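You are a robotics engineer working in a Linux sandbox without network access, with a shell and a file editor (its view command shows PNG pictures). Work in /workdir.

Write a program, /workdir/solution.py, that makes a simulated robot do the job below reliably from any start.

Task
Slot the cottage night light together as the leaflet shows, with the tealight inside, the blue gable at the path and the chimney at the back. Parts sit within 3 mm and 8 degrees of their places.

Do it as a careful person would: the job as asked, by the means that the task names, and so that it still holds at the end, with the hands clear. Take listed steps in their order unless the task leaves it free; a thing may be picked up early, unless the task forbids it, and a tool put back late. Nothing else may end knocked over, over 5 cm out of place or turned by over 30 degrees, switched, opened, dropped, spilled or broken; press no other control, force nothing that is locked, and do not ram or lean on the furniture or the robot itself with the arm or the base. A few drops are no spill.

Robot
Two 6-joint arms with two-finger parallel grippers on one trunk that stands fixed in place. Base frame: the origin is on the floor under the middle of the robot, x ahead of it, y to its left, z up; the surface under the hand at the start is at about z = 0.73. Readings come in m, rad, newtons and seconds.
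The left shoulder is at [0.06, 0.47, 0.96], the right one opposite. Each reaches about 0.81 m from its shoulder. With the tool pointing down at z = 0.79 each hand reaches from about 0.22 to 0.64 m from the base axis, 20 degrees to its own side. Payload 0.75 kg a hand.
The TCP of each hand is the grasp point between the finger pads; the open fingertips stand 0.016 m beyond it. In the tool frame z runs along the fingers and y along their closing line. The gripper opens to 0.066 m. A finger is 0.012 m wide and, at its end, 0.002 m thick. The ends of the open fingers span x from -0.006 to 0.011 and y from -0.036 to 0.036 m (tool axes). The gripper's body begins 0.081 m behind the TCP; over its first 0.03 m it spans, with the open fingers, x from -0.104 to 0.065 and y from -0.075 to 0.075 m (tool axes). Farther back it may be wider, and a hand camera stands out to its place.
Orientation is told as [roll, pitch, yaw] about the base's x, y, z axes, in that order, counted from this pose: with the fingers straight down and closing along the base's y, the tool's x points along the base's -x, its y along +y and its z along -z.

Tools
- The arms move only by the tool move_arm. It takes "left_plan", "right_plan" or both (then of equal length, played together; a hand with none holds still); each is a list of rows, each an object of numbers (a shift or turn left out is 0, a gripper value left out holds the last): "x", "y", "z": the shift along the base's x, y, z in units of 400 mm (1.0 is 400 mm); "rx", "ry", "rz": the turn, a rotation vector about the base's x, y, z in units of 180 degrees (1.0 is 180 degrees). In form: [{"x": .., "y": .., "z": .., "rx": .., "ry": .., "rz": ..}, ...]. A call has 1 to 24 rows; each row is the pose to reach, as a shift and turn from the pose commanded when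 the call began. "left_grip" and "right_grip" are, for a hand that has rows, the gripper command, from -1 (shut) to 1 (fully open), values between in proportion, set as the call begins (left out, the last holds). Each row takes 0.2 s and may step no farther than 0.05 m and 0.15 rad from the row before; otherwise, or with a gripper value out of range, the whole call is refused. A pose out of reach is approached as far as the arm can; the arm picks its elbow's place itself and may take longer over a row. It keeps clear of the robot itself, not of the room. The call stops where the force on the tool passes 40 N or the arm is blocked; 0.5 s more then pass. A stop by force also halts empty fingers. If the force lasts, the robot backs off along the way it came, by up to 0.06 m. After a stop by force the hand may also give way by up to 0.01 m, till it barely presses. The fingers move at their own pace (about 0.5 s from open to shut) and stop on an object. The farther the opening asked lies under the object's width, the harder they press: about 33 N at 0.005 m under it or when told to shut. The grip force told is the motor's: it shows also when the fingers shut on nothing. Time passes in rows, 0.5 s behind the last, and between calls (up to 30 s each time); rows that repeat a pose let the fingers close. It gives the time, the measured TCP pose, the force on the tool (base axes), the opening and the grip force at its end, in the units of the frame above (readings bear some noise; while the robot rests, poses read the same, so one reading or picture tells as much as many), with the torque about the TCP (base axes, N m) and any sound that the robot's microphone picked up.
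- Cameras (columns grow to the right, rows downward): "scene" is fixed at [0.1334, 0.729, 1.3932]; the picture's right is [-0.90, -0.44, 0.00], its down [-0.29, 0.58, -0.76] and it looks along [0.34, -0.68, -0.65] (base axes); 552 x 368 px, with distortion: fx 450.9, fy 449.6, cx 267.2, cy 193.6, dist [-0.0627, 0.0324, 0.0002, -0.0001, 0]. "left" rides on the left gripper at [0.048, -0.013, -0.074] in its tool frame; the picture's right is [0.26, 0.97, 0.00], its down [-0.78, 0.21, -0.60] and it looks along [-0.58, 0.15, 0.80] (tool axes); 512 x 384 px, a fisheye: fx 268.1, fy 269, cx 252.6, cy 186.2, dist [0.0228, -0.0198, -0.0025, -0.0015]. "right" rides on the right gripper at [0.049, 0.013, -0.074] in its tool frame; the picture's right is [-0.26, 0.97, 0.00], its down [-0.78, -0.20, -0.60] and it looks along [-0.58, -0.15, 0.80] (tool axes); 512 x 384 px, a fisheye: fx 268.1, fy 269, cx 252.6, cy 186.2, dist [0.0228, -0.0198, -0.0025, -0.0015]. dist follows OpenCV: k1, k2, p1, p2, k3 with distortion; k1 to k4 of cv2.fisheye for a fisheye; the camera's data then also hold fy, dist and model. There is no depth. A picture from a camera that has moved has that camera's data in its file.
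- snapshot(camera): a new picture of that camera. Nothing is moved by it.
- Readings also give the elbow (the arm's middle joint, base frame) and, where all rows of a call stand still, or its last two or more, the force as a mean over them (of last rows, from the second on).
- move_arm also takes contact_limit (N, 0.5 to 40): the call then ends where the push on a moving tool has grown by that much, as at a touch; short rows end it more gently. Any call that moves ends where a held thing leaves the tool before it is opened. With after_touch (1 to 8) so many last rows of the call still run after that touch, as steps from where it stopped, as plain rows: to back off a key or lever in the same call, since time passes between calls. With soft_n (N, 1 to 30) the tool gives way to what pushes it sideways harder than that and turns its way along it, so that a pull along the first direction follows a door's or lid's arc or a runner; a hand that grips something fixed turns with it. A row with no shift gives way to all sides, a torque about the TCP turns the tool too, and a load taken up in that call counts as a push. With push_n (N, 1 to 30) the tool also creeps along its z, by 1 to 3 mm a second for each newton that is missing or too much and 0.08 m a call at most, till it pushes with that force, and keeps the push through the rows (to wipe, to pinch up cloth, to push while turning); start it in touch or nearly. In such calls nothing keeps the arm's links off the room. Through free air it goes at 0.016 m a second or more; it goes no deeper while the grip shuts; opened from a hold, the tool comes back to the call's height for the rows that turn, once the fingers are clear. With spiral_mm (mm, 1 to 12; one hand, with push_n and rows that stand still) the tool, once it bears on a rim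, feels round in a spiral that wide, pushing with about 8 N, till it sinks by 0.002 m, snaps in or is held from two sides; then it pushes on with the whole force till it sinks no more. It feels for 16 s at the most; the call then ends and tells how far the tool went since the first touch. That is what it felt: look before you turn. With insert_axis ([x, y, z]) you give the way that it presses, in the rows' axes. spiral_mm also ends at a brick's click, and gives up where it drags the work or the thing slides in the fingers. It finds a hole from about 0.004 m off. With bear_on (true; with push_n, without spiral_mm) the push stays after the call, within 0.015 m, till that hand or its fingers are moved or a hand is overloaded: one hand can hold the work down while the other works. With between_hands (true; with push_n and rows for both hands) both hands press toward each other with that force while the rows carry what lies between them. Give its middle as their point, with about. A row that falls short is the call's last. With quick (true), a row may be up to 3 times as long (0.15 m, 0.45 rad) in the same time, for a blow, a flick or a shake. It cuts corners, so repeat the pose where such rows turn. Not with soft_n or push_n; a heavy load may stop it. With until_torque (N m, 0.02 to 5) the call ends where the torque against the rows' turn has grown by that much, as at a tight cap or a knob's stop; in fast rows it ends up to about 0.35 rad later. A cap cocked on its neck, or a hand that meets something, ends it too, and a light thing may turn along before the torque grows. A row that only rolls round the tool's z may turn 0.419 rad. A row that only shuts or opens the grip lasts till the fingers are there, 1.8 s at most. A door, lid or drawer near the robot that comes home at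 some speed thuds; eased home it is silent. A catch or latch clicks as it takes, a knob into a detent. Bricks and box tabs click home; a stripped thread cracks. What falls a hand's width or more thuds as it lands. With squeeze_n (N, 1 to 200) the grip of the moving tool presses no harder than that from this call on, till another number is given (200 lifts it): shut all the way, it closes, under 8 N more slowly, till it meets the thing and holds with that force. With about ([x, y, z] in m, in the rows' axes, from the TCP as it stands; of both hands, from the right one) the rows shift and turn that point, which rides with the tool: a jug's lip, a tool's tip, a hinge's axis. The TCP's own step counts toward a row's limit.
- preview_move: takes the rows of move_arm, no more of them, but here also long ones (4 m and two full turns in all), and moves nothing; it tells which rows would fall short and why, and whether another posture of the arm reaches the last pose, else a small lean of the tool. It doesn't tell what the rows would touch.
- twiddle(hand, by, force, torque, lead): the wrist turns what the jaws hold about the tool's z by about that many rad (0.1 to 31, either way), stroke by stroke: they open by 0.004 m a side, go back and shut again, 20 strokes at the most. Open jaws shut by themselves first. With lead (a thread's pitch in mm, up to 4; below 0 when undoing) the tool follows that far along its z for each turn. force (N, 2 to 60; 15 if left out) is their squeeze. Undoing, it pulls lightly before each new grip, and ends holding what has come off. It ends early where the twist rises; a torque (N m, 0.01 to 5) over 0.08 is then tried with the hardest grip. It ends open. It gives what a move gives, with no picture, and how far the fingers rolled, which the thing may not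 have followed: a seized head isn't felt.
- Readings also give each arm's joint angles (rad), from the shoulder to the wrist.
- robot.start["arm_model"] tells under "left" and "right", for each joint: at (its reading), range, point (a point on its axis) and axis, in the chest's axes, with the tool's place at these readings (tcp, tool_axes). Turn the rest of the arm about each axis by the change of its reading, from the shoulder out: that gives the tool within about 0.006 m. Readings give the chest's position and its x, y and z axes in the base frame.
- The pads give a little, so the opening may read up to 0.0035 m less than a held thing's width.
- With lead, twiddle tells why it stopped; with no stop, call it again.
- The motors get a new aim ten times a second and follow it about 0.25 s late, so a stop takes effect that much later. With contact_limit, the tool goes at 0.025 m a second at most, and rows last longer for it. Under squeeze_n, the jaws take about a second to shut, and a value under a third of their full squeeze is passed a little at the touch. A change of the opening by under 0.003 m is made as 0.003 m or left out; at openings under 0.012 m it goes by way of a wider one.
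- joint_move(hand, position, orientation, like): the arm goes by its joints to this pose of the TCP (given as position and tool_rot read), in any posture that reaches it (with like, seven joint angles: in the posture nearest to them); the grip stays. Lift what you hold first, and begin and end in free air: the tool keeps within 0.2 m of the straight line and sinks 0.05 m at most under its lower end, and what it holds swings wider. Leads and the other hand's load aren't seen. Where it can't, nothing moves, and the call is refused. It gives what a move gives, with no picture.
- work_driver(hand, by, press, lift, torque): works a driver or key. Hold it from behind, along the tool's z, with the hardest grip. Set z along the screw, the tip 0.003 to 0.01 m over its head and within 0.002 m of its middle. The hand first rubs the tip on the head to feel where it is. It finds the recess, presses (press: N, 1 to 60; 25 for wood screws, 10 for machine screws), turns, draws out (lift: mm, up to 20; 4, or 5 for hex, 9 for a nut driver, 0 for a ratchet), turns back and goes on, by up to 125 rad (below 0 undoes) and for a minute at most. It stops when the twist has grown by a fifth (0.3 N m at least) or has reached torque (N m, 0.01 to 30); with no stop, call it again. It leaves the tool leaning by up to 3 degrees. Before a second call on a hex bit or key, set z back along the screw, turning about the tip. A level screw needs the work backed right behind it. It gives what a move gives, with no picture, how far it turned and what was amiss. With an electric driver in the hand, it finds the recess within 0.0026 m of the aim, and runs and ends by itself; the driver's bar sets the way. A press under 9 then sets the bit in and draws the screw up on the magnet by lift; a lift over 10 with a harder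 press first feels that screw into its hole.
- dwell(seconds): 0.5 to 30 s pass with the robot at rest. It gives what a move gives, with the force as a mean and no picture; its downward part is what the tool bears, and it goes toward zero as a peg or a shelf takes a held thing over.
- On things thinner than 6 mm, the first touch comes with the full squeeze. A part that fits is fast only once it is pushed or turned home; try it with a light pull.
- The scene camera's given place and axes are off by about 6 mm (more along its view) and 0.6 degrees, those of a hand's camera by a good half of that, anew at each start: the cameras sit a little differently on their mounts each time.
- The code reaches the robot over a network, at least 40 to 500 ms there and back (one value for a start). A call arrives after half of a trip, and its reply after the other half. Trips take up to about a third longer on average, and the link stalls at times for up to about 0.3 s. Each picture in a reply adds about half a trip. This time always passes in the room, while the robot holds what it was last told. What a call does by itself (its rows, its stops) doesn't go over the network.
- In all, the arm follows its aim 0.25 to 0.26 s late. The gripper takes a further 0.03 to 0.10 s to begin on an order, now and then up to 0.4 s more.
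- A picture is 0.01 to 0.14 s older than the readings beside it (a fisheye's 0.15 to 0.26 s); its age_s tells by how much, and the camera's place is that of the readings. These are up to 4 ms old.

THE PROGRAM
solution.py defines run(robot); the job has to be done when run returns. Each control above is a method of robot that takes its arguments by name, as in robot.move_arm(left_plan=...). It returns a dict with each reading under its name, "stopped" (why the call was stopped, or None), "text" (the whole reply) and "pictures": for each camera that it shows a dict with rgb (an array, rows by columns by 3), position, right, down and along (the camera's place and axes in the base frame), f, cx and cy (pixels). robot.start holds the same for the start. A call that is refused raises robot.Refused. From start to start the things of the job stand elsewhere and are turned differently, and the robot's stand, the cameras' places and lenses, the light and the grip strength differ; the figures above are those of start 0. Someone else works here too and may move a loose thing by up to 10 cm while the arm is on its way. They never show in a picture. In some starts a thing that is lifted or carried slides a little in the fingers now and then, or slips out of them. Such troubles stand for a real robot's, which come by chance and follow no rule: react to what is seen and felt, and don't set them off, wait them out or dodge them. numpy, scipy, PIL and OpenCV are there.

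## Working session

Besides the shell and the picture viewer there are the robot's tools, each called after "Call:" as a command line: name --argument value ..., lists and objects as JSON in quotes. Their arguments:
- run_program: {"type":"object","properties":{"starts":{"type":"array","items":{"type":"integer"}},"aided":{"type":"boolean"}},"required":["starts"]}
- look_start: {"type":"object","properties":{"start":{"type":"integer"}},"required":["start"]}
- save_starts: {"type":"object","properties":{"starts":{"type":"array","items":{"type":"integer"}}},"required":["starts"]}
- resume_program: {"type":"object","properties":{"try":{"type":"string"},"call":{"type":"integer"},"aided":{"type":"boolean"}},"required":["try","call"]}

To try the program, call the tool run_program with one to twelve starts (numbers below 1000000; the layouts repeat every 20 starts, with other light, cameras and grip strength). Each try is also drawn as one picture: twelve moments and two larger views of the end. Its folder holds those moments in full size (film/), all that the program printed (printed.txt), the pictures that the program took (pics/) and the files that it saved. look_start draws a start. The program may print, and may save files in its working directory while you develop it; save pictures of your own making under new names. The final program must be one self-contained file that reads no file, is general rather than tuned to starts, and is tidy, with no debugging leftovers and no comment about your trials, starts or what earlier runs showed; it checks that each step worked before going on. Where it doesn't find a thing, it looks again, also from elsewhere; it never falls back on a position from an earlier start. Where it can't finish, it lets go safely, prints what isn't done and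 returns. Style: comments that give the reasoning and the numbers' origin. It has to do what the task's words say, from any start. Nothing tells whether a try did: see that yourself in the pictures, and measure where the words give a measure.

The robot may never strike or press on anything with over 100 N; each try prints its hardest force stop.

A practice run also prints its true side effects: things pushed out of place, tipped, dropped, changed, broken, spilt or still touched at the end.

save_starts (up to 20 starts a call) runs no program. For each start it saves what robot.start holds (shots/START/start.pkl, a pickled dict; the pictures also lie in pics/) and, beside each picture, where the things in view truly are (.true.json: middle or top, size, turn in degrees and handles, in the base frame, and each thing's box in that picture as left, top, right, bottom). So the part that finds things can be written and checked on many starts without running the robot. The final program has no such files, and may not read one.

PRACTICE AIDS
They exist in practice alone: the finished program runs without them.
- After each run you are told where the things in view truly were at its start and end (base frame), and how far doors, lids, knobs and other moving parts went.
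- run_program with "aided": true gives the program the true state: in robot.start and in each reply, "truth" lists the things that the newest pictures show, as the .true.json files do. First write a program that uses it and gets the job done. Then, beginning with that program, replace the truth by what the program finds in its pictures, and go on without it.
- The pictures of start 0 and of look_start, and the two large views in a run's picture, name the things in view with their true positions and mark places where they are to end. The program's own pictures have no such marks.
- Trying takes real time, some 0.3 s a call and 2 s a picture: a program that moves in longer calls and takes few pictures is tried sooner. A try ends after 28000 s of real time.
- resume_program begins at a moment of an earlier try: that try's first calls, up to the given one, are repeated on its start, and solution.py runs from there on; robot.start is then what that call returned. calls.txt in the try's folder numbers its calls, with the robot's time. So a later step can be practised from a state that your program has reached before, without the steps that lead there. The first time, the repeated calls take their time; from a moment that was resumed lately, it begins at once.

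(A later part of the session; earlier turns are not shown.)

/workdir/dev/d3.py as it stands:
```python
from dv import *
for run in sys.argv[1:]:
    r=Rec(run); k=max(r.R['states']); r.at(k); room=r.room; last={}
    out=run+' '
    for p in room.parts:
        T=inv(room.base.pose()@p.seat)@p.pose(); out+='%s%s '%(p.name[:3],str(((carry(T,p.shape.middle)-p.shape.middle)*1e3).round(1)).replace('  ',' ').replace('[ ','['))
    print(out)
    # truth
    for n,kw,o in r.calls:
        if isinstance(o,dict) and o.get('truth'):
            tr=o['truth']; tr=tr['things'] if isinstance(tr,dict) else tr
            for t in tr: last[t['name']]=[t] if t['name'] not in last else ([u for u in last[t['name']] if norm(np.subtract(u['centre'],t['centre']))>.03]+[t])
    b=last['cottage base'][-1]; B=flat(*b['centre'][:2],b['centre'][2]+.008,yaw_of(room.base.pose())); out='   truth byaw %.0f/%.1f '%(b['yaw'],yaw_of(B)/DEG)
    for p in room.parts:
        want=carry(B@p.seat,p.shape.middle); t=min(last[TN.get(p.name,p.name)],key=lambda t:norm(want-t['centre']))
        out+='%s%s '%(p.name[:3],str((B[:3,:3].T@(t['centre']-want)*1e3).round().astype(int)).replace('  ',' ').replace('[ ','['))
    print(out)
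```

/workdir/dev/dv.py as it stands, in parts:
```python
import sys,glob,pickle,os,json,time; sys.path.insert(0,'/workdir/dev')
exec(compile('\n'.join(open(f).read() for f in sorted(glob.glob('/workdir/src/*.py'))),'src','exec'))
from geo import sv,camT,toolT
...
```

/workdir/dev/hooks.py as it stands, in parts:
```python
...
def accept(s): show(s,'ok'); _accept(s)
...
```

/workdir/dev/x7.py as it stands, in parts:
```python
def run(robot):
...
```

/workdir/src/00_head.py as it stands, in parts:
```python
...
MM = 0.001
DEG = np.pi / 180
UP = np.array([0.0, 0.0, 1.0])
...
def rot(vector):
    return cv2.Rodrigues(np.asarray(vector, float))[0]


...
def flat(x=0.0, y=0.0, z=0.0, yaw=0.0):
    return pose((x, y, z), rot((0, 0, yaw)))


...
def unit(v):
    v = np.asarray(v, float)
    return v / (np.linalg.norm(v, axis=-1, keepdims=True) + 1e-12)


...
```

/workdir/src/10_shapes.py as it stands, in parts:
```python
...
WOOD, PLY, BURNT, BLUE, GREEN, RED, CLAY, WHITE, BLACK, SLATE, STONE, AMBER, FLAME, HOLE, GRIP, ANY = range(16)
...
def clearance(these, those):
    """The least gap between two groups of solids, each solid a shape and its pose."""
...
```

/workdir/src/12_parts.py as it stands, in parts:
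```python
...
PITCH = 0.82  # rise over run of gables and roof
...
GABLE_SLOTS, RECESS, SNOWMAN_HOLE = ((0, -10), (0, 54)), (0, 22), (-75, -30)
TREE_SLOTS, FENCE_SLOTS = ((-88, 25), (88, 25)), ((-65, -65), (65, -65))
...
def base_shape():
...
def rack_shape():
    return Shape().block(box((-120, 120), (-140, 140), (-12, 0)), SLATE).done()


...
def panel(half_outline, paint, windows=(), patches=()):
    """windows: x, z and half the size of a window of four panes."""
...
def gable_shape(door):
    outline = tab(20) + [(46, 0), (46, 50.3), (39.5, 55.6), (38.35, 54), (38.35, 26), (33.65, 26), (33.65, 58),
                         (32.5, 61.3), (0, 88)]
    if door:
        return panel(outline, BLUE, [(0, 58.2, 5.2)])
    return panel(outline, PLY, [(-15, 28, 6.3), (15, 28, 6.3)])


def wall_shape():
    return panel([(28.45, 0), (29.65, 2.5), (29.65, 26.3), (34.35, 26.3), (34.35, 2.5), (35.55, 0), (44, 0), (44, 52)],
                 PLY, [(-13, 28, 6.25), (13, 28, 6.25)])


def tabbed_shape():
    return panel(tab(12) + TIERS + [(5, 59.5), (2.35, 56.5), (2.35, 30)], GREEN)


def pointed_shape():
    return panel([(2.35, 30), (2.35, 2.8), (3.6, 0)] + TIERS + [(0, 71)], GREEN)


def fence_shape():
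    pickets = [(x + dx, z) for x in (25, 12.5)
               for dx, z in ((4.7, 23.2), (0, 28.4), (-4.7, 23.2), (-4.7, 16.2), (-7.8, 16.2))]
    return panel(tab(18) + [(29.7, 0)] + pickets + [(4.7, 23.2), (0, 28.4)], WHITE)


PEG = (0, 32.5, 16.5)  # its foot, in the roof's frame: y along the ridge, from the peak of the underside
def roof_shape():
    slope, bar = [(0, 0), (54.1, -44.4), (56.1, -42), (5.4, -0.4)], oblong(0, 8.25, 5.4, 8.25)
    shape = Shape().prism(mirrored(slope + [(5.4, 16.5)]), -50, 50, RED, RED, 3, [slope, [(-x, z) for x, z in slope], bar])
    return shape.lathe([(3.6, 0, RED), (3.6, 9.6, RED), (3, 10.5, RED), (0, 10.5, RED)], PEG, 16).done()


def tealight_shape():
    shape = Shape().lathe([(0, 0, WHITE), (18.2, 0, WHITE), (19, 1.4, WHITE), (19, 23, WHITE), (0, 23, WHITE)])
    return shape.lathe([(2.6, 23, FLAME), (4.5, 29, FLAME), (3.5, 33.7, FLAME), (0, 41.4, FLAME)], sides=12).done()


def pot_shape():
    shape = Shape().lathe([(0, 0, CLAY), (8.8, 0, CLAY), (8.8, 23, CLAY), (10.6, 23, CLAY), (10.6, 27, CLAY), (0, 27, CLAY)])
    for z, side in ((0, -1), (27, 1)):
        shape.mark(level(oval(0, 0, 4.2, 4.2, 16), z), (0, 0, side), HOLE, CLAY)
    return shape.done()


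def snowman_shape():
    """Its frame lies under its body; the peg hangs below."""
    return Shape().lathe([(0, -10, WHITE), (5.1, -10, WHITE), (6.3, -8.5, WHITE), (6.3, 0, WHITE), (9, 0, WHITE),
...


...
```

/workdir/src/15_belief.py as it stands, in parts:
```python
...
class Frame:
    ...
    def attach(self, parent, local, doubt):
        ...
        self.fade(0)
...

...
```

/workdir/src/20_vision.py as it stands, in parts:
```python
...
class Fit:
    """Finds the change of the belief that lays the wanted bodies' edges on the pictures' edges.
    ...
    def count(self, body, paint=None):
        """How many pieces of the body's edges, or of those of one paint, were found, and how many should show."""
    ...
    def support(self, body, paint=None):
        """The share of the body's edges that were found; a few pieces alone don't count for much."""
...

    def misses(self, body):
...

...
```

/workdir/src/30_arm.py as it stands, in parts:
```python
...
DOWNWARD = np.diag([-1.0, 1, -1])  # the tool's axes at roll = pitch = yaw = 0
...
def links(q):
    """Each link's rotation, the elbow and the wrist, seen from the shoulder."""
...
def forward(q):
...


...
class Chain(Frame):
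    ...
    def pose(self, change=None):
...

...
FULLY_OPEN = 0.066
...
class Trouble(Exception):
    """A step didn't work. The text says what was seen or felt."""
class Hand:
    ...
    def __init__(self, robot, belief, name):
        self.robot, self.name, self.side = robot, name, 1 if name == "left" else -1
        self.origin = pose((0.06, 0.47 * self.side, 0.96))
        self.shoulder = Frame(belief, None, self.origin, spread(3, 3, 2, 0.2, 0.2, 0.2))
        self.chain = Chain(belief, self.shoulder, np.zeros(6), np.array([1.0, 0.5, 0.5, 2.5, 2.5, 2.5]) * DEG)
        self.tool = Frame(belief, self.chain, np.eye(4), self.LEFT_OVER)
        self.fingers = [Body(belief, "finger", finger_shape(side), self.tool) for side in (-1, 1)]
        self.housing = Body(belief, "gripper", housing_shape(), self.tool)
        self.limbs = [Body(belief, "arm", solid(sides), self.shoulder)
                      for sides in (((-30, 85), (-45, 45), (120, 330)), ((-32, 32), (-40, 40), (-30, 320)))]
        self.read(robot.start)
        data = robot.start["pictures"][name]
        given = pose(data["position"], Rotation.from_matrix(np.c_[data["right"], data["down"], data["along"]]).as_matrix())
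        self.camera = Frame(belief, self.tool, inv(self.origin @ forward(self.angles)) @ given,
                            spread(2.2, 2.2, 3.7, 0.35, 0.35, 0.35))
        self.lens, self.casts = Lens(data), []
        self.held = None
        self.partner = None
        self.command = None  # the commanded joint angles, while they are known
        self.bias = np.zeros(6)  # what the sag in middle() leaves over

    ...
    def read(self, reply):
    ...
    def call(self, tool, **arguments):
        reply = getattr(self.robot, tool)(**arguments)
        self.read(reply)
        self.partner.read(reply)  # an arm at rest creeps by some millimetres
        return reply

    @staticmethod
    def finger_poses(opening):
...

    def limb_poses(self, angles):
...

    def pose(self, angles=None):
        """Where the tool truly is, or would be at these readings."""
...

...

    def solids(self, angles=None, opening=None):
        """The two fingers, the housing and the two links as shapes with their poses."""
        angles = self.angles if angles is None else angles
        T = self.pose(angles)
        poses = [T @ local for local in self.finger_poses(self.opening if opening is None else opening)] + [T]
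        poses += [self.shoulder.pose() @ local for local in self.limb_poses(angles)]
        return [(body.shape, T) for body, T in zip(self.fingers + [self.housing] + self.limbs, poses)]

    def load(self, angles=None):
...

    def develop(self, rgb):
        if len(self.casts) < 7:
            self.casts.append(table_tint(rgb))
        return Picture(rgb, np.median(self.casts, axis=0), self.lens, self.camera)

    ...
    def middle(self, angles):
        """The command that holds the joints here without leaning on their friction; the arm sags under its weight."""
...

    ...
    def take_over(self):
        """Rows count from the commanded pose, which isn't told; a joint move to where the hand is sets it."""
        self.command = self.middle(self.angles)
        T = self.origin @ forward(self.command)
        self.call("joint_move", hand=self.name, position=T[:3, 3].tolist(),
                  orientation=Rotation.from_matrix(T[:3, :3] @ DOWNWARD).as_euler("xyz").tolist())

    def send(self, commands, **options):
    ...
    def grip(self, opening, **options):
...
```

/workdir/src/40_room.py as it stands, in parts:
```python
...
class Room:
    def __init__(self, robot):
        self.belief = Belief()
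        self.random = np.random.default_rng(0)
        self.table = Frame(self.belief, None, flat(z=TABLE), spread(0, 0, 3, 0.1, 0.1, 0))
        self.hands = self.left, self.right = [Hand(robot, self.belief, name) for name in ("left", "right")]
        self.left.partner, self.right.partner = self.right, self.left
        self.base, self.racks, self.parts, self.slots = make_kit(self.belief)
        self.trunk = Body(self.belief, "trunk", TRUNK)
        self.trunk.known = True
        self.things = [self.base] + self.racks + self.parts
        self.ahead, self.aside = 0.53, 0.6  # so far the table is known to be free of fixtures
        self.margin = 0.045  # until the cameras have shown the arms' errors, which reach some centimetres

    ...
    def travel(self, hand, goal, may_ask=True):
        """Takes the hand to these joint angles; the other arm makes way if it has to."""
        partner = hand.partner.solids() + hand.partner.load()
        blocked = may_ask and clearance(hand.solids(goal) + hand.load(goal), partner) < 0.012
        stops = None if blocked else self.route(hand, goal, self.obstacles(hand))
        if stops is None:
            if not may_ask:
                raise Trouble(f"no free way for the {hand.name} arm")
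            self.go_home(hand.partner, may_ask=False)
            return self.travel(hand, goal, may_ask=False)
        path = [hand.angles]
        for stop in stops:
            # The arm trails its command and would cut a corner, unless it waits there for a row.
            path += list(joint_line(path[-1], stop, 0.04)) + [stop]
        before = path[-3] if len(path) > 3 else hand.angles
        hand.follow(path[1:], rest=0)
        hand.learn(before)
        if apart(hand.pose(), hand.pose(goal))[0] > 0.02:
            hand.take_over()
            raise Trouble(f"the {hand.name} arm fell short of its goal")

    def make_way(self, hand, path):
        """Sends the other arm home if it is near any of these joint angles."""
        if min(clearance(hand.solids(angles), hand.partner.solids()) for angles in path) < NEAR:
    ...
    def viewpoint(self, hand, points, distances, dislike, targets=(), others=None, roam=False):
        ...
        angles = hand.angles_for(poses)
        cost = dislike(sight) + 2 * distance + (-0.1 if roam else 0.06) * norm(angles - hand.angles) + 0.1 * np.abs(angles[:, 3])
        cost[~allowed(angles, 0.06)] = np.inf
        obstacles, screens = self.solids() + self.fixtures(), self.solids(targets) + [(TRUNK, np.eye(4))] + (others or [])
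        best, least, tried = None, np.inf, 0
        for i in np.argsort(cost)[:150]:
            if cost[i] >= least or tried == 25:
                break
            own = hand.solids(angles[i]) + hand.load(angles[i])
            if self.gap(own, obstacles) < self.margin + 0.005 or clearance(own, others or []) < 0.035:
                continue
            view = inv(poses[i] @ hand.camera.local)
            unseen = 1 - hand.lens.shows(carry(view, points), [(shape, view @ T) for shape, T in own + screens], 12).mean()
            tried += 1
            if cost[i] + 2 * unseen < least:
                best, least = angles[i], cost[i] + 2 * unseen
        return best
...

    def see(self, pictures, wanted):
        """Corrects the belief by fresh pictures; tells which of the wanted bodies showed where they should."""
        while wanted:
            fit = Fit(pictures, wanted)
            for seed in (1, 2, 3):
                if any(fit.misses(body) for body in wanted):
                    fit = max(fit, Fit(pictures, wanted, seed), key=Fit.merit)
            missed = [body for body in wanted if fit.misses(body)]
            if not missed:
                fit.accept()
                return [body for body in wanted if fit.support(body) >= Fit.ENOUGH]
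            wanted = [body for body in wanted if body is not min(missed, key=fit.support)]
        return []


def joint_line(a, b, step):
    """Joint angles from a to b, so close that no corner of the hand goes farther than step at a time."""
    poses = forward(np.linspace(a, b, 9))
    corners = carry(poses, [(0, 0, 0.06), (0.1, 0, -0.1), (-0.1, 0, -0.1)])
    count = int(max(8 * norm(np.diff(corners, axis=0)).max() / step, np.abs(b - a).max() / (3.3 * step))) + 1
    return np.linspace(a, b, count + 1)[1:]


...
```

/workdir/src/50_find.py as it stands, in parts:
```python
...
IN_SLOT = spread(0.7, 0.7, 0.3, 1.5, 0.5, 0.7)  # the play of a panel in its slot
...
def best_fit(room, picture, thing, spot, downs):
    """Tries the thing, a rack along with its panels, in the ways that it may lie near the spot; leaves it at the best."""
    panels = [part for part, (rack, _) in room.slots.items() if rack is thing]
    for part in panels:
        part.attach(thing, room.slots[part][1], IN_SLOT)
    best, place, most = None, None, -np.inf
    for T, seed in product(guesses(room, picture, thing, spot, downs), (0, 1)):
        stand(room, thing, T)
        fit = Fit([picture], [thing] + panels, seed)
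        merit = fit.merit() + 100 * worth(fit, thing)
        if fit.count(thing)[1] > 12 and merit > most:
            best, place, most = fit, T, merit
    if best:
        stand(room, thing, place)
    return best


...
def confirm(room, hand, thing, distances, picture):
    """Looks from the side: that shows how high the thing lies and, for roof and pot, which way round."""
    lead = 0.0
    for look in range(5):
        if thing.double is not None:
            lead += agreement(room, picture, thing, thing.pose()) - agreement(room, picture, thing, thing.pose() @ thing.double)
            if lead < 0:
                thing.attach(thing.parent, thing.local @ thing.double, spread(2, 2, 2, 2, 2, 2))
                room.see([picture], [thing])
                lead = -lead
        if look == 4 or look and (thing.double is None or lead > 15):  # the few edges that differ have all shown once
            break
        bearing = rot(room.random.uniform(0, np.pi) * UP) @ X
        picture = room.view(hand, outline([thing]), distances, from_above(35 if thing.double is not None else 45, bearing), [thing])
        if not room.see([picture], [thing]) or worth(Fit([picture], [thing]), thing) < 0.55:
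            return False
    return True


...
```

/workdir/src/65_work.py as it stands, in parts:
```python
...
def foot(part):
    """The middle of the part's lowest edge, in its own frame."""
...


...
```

```bash
cd /workdir; cp -r src old/src_run020
python - <<'E'
import re
def sub(f,a,b,n=1):
    s=open('src/'+f).read(); assert s.count(a)>=1,(f,a); open('src/'+f,'w').write(s.replace(a,b) if n==0 else s.replace(a,b,n))
# ---- arm
sub('30_arm.py','''        self.held = None
        self.partner''','''        self.held = self.grasp = None
        self.partner''')
sub('30_arm.py','''        reply = getattr(self.robot, tool)(**arguments)
''','''        try:
            reply = getattr(self.robot, tool)(**arguments)
        except self.robot.Refused as refusal:
            raise Trouble(f"a move of the {self.name} arm was refused: {refusal}") from None
''')
sub('30_arm.py','''        self.command = self.middle(self.angles)
        T = self.origin @ forward(self.command)
        self.call("joint_move", hand=self.name, position=T[:3, 3].tolist(),
                  orientation=Rotation.from_matrix(T[:3, :3] @ DOWNWARD).as_euler("xyz").tolist())
''','''        self.command = self.angles  # what a stop leaves it at
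        command = self.middle(self.angles)
        T = self.origin @ forward(command)
        self.call("joint_move", hand=self.name, position=T[:3, 3].tolist(),
                  orientation=Rotation.from_matrix(T[:3, :3] @ DOWNWARD).as_euler("xyz").tolist())
        self.command = command
''')
sub('30_arm.py','''    def solids(self, angles=None, opening=None):
        """The two fingers, the housing and the two links as shapes with their poses."""
        angles = self.angles if angles is None else angles
        T = self.pose(angles)
        poses = [T @ local for local in self.finger_poses(self.opening if opening is None else opening)] + [T]
        poses += [self.shoulder.pose() @ local for local in self.limb_poses(angles)]
        return [(body.shape, T) for body, T in zip(self.fingers + [self.housing] + self.limbs, poses)]
''','''    def gripper(self, T, opening):
        """The two fingers and the housing at a tool pose, as shapes with their poses."""
        poses = [T @ local for local in self.finger_poses(opening)] + [T]
        return [(body.shape, T) for body, T in zip(self.fingers + [self.housing], poses)]

    def solids(self, angles=None, opening=None):
        """The gripper and the two links."""
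        angles = self.angles if angles is None else angles
        limbs = [(body.shape, self.shoulder.pose() @ local) for body, local in zip(self.limbs, self.limb_poses(angles))]
        return self.gripper(self.pose(angles), self.opening if opening is None else opening) + limbs
''')
# ---- room
sub('40_room.py','''        """Takes the hand to these joint angles; the other arm makes way if it has to."""
        partner = hand.partner.solids() + hand.partner.load()
        blocked = may_ask and clearance(hand.solids(goal) + hand.load(goal), partner) < 0.012
''','''        """Takes the hand to these joint angles; the other arm makes way if it has to.

        An empty hand opens there, so that its fingers hide little from its camera.
        """
        blocked = may_ask and clearance(hand.arrived(goal), hand.partner.solids() + hand.partner.load()) < 0.012
''')
sub('40_room.py','''            raise Trouble(f"the {hand.name} arm fell short of its goal")
''','''            raise Trouble(f"the {hand.name} arm fell short of its goal")
        if not hand.held and hand.opening < FULLY_OPEN - 0.004:
            hand.grip(FULLY_OPEN)
''')
sub('40_room.py','own = hand.solids(angles[i]) + hand.load(angles[i])','own = hand.arrived(angles[i])')
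sub('30_arm.py','''    def develop(self, rgb):''','''    def arrived(self, angles):
        """The arm's solids at the end of a way: with its load, or with the fingers open."""
        return self.solids(angles, None if self.held else FULLY_OPEN) + self.load(angles)

    def develop(self, rgb):''')
s=open('src/40_room.py').read()
a=s.index('    def see(self'); b=s.index('def joint_line')
s=s[:a]+'''    def see(self, pictures, wanted):
        """Corrects the belief by fresh pictures. Tells for each wanted body whether it showed where it
        should; one that is all but hidden and didn't show is left out."""
        verdicts = {}
        while wanted:
            fit = Fit(pictures, wanted)
            for seed in (1, 2, 3):
                if any(fit.misses(body) for body in wanted):
                    fit = max(fit, Fit(pictures, wanted, seed), key=Fit.merit)
            missed = [body for body in wanted if fit.misses(body)]
            if not missed:
                fit.accept()
                return verdicts | {body: True for body in wanted if fit.support(body) >= Fit.ENOUGH}
            verdicts[min(missed, key=fit.support)] = False
            wanted = [body for body in wanted if body not in verdicts]
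        return verdicts


'''+s[b:]
open('src/40_room.py','w').write(s)
sub('50_find.py','if not room.see([picture], [thing]) or worth','if not room.see([picture], [thing]).get(thing) or worth')
E
cat > src/35_kit.py <<'E'


# ---------------------------------------------------------------------------------------------
# The things of the job: how they look, how they may lie, how they are held and where they go
# ---------------------------------------------------------------------------------------------

PINCH = np.array([2.5, 0, 13]) * MM  # where the fingertips meet, in the tool's frame
X, Y = np.eye(3)[:2]
HALF_TURN = flat(yaw=np.pi)
SPINS = np.array([flat(yaw=angle) for angle in np.arange(24) * 15 * DEG])
LEANS = range(-44, 45, 4)


def at(x, y, z=0.0, degrees=0.0):
    return flat(x * MM, y * MM, z * MM, degrees * DEG)


class Grasp:
    """A tool pose in a thing's frame, the thing's width there, and the opening with which the fingers come and go.

    A makeshift grasp is for picking up a fallen part or passing it between the hands, not for slotting it in.
    """

    def __init__(self, tool, width, opening, makeshift):
        self.tool, self.width, self.opening, self.makeshift = tool, width, opening, makeshift


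def grasps_at(point, closing, width, leans, way=-UP, play=10, makeshift=False, spins=(np.eye(4),)):
    """Grasps that pinch a point (mm), pointing that way but for a lean of so many degrees, either way round."""
    grasps = []
    for spin, lean, side in product(spins, leans, (-1, 1)):
        axis = rot(closing * lean * DEG) @ way
        turn = np.c_[np.cross(side * closing, axis), side * closing, axis]
        # A leaning fingertip dips with its corner, so the pinch is drawn back by as much.
        tool = pose(np.array(point) * MM - 0.005 * abs(np.sin(lean * DEG)) * way - turn @ PINCH, turn)
        grasps.append(Grasp(spin @ tool, width * MM, (width + play) * MM, makeshift))
    return grasps


class Thing(Body):
    """paints: its colours. downs: the own directions that point down as it rests, the usual one first.
    twins: the poses in which it looks the same. seat: its place on the base. gates: the heights
    above that (mm) at which it has to find its way into a hole or onto its mates."""

    def __init__(self, belief, name, shape, paints, downs=(-UP,), twins=(np.eye(4), HALF_TURN), grasps=(),
                 seat=None, gates=(0,), mates=()):
        super().__init__(belief, name, shape)
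        self.paints, self.downs, self.twins = paints, unit(downs), np.array(twins)
        self.grasps, self.seat, self.mates = grasps, seat, mates
        self.gates, self.entry = np.multiply(gates, MM), gates[0] * MM
        self.round = len(twins) > 2
        self.double = None  # a pose in which it looks nearly the same
        self.home = None  # a panel's rack, and its place there
        self.racked = self.seated = False
        self.failures = 0


def flat_part(belief, name, shape, paint, seat, grasps, edges, faces, gates=(9.5,), mates=()):
    """A panel. As a makeshift it is pinched across its edges (x, z, closing line, width) or on its faces (x, z)."""
    grasps = list(grasps)
    for (x, z, closing, width), side in product(edges, (-1, 1)):
        grasps += grasps_at((x, 1.5 * side, z), closing, width, (-12, 0, 12), -side * Y, 7, True)
    for x, z in faces:
        grasps += grasps_at((x, 0, z), Y, 4, range(0, 360, 20), makeshift=True)
    return Thing(belief, name, shape, [paint], (Y, -Y), grasps=grasps, seat=seat, gates=gates, mates=mates)


def round_part(belief, name, shape, paints, downs, seat, waist, foot, entry, mates=()):
    """It is held by its waist and, as a makeshift, by its foot; each is a height and the width there."""
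    grasps = grasps_at((0, 0, waist[0]), Y, waist[1], range(0, 131, 10), spins=SPINS)
    grasps += grasps_at((0, 0, foot[0]), Y, foot[1], range(-105, 1, 15), UP, makeshift=True, spins=SPINS)
    return Thing(belief, name, shape, paints, downs, SPINS, grasps, seat, (entry,), mates)


def make_kit(belief):
    """The base, the two racks, and the parts in the leaflet's order."""
    def upright(*points):
        return [grasp for x, z in points for grasp in grasps_at((x, 0, z), Y, 4, LEANS)]

    # The base is too wide for the grip, so it is pinched between its edge and the recess or a fence slot.
    holds = grasps_at((0, 60.5, -4), Y, 39.2, LEANS, play=12)
    holds += [grasp for x, _ in FENCE_SLOTS for grasp in grasps_at((x, -73.7, -3), Y, 12.7, LEANS, play=2.6)]
    base = Thing(belief, "base", base_shape(), [WOOD], grasps=holds)
    racks = [Thing(belief, name, rack_shape(), [SLATE]) for name in ("left rack", "right rack")]

    tealight = round_part(belief, "tealight", tealight_shape(), [WHITE, FLAME], (-UP, X, (1, 0, 1.03)),
                          at(*RECESS, -10), (16, 38), (7, 38), 10)
    gables = [flat_part(belief, name, gable_shape(paint == BLUE), paint, at(*slot), upright((0, 62)), [(0, -7.5, X, 40)], [(0, 3)])
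              for name, paint, slot in zip(("blue gable", "window gable"), (BLUE, PLY), GABLE_SLOTS)]
    walls = [flat_part(belief, "side wall", wall_shape(), PLY, at(x, RECESS[1], 0, 90), upright((0, 33)),
                       [(24, 26, UP, 52), (-24, 26, UP, 52)], [(22, 10), (-22, 10)], (58, 26), gables)
             for x in (-36, 36)]

    eaves = [grasp for side in (-1, 1) for grasp in grasps_at(
        (44 * side, 0, -34), unit((PITCH * side, 0, 1)), 3.1, range(-90, 91, 15), unit((-side, 0, PITCH)), makeshift=True)]
    roof = Thing(belief, "roof", roof_shape(), [RED], (-UP, (1, 0, 0.87), (-1, 0, 0.87), Y, -Y), [np.eye(4)],
                 grasps_at((0, 0, 4), X, 10.8, range(-56, 57, 8)) + eaves, at(*RECESS, 88), (12,), gables + walls)
    pot = round_part(belief, "chimney pot", pot_shape(), [CLAY], (-UP, (1, 0, -0.08), UP),
                     roof.seat @ at(*PEG), (19, 21.2), (7, 17.6), 10.5, [roof])
    roof.double, pot.double = HALF_TURN, pose((0, 0, 27 * MM), rot(np.pi * X))

    tabbed = [flat_part(belief, "tabbed tree half", tabbed_shape(), GREEN, at(*slot), upright((0, 24), (0, 42)),
                        [(0, -7.5, X, 24)], [(0, 0)])
              for slot in TREE_SLOTS]
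    # A pointed half is held beside its middle, where the prongs of the other half won't meet the fingers.
    beside = [grasp for side in (-1, 1) for grasp in grasps_at((12 * side, 0, 21), side * Y, 4, range(20, 51, 6))]
    pointed = [flat_part(belief, "pointed tree half", pointed_shape(), GREEN, at(*slot, 0, 90), beside,
                         [(0, 0, X, 48)], [(13, 7), (-13, 7), (0, 48)], (59.5, 30), [mate])
               for slot, mate in zip(TREE_SLOTS, tabbed)]
    snowman = round_part(belief, "snowman", snowman_shape(), [WHITE, BLACK], (-UP, (1, 0, 0.08), UP),
                         at(*SNOWMAN_HOLE), (6, 22.4), (-4, 12.6), 10)
    fences = [flat_part(belief, "fence", fence_shape(), WHITE, at(*slot), upright((0, 14), (-12.5, 14), (12.5, 14)),
                        [(0, -7.5, X, 36)], [(21, 7), (-21, 7)])
              for slot in FENCE_SLOTS[::-1]]

    # At first the panels stand in their racks, in slots 8 mm deep.
    for pair, y, z in ((gables, 96, 1.5), (walls, 29, -8), (tabbed, -34, 1.5), (fences, -96, 1.5)):
        for part, x in zip(pair, (-60, 60)):
            part.home, part.racked = (racks[0], at(x, y, z)), True
    for part, y in zip(pointed, (30, 95)):
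        part.home, part.racked = (racks[1], at(75, y, -8)), True
    return base, racks, [tealight, *gables, *walls, roof, pot, *tabbed, *pointed, snowman, *fences]
E
python - <<'E'
def sub(f,a,b):
    s=open('/workdir/src/'+f).read(); assert s.count(a)>=1,(f,a); open('/workdir/src/'+f,'w').write(s.replace(a,b))
sub('40_room.py','self.base, self.racks, self.parts, self.slots = make_kit','self.base, self.racks, self.parts = make_kit')
sub('50_find.py','''    panels = [part for part, (rack, _) in room.slots.items() if rack is thing]
    for part in panels:
        part.attach(thing, room.slots[part][1], IN_SLOT)''','''    panels = [part for part in room.parts if part.racked and part.home[0] is thing]
    for part in panels:
        part.attach(*part.home, IN_SLOT)''')
E
grep -n "slots" src/*.py | grep -v '"""\|#'
```

```text
src/12_parts.py:23:    holes = [oblong(*at, half, SLOT) for slots, half in ((GABLE_SLOTS, 20.3), (TREE_SLOTS, 12.3), (FENCE_SLOTS, 18.3))
src/12_parts.py:24:             for at in slots]
src/60_plan.py:89:    loose = [part for part in room.parts if part not in room.slots]
src/65_work.py:79:    if part in room.slots:
src/65_work.py:80:        room.slots.pop(part)[0].loosen(NUDGED)
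src/70_job.py:28:    search(room, [part for part in room.parts if part not in room.slots], LOOKOUTS[0])
src/70_job.py:34:    if thing in room.slots and thing.failures < 2:
src/70_job.py:35:        thing = room.slots[thing][0]
src/70_job.py:36:    room.slots.pop(thing, None)
src/70_job.py:59:        if part.known and not part.seated and part not in room.slots and base_gap(way, part).min() < 0.02:
```

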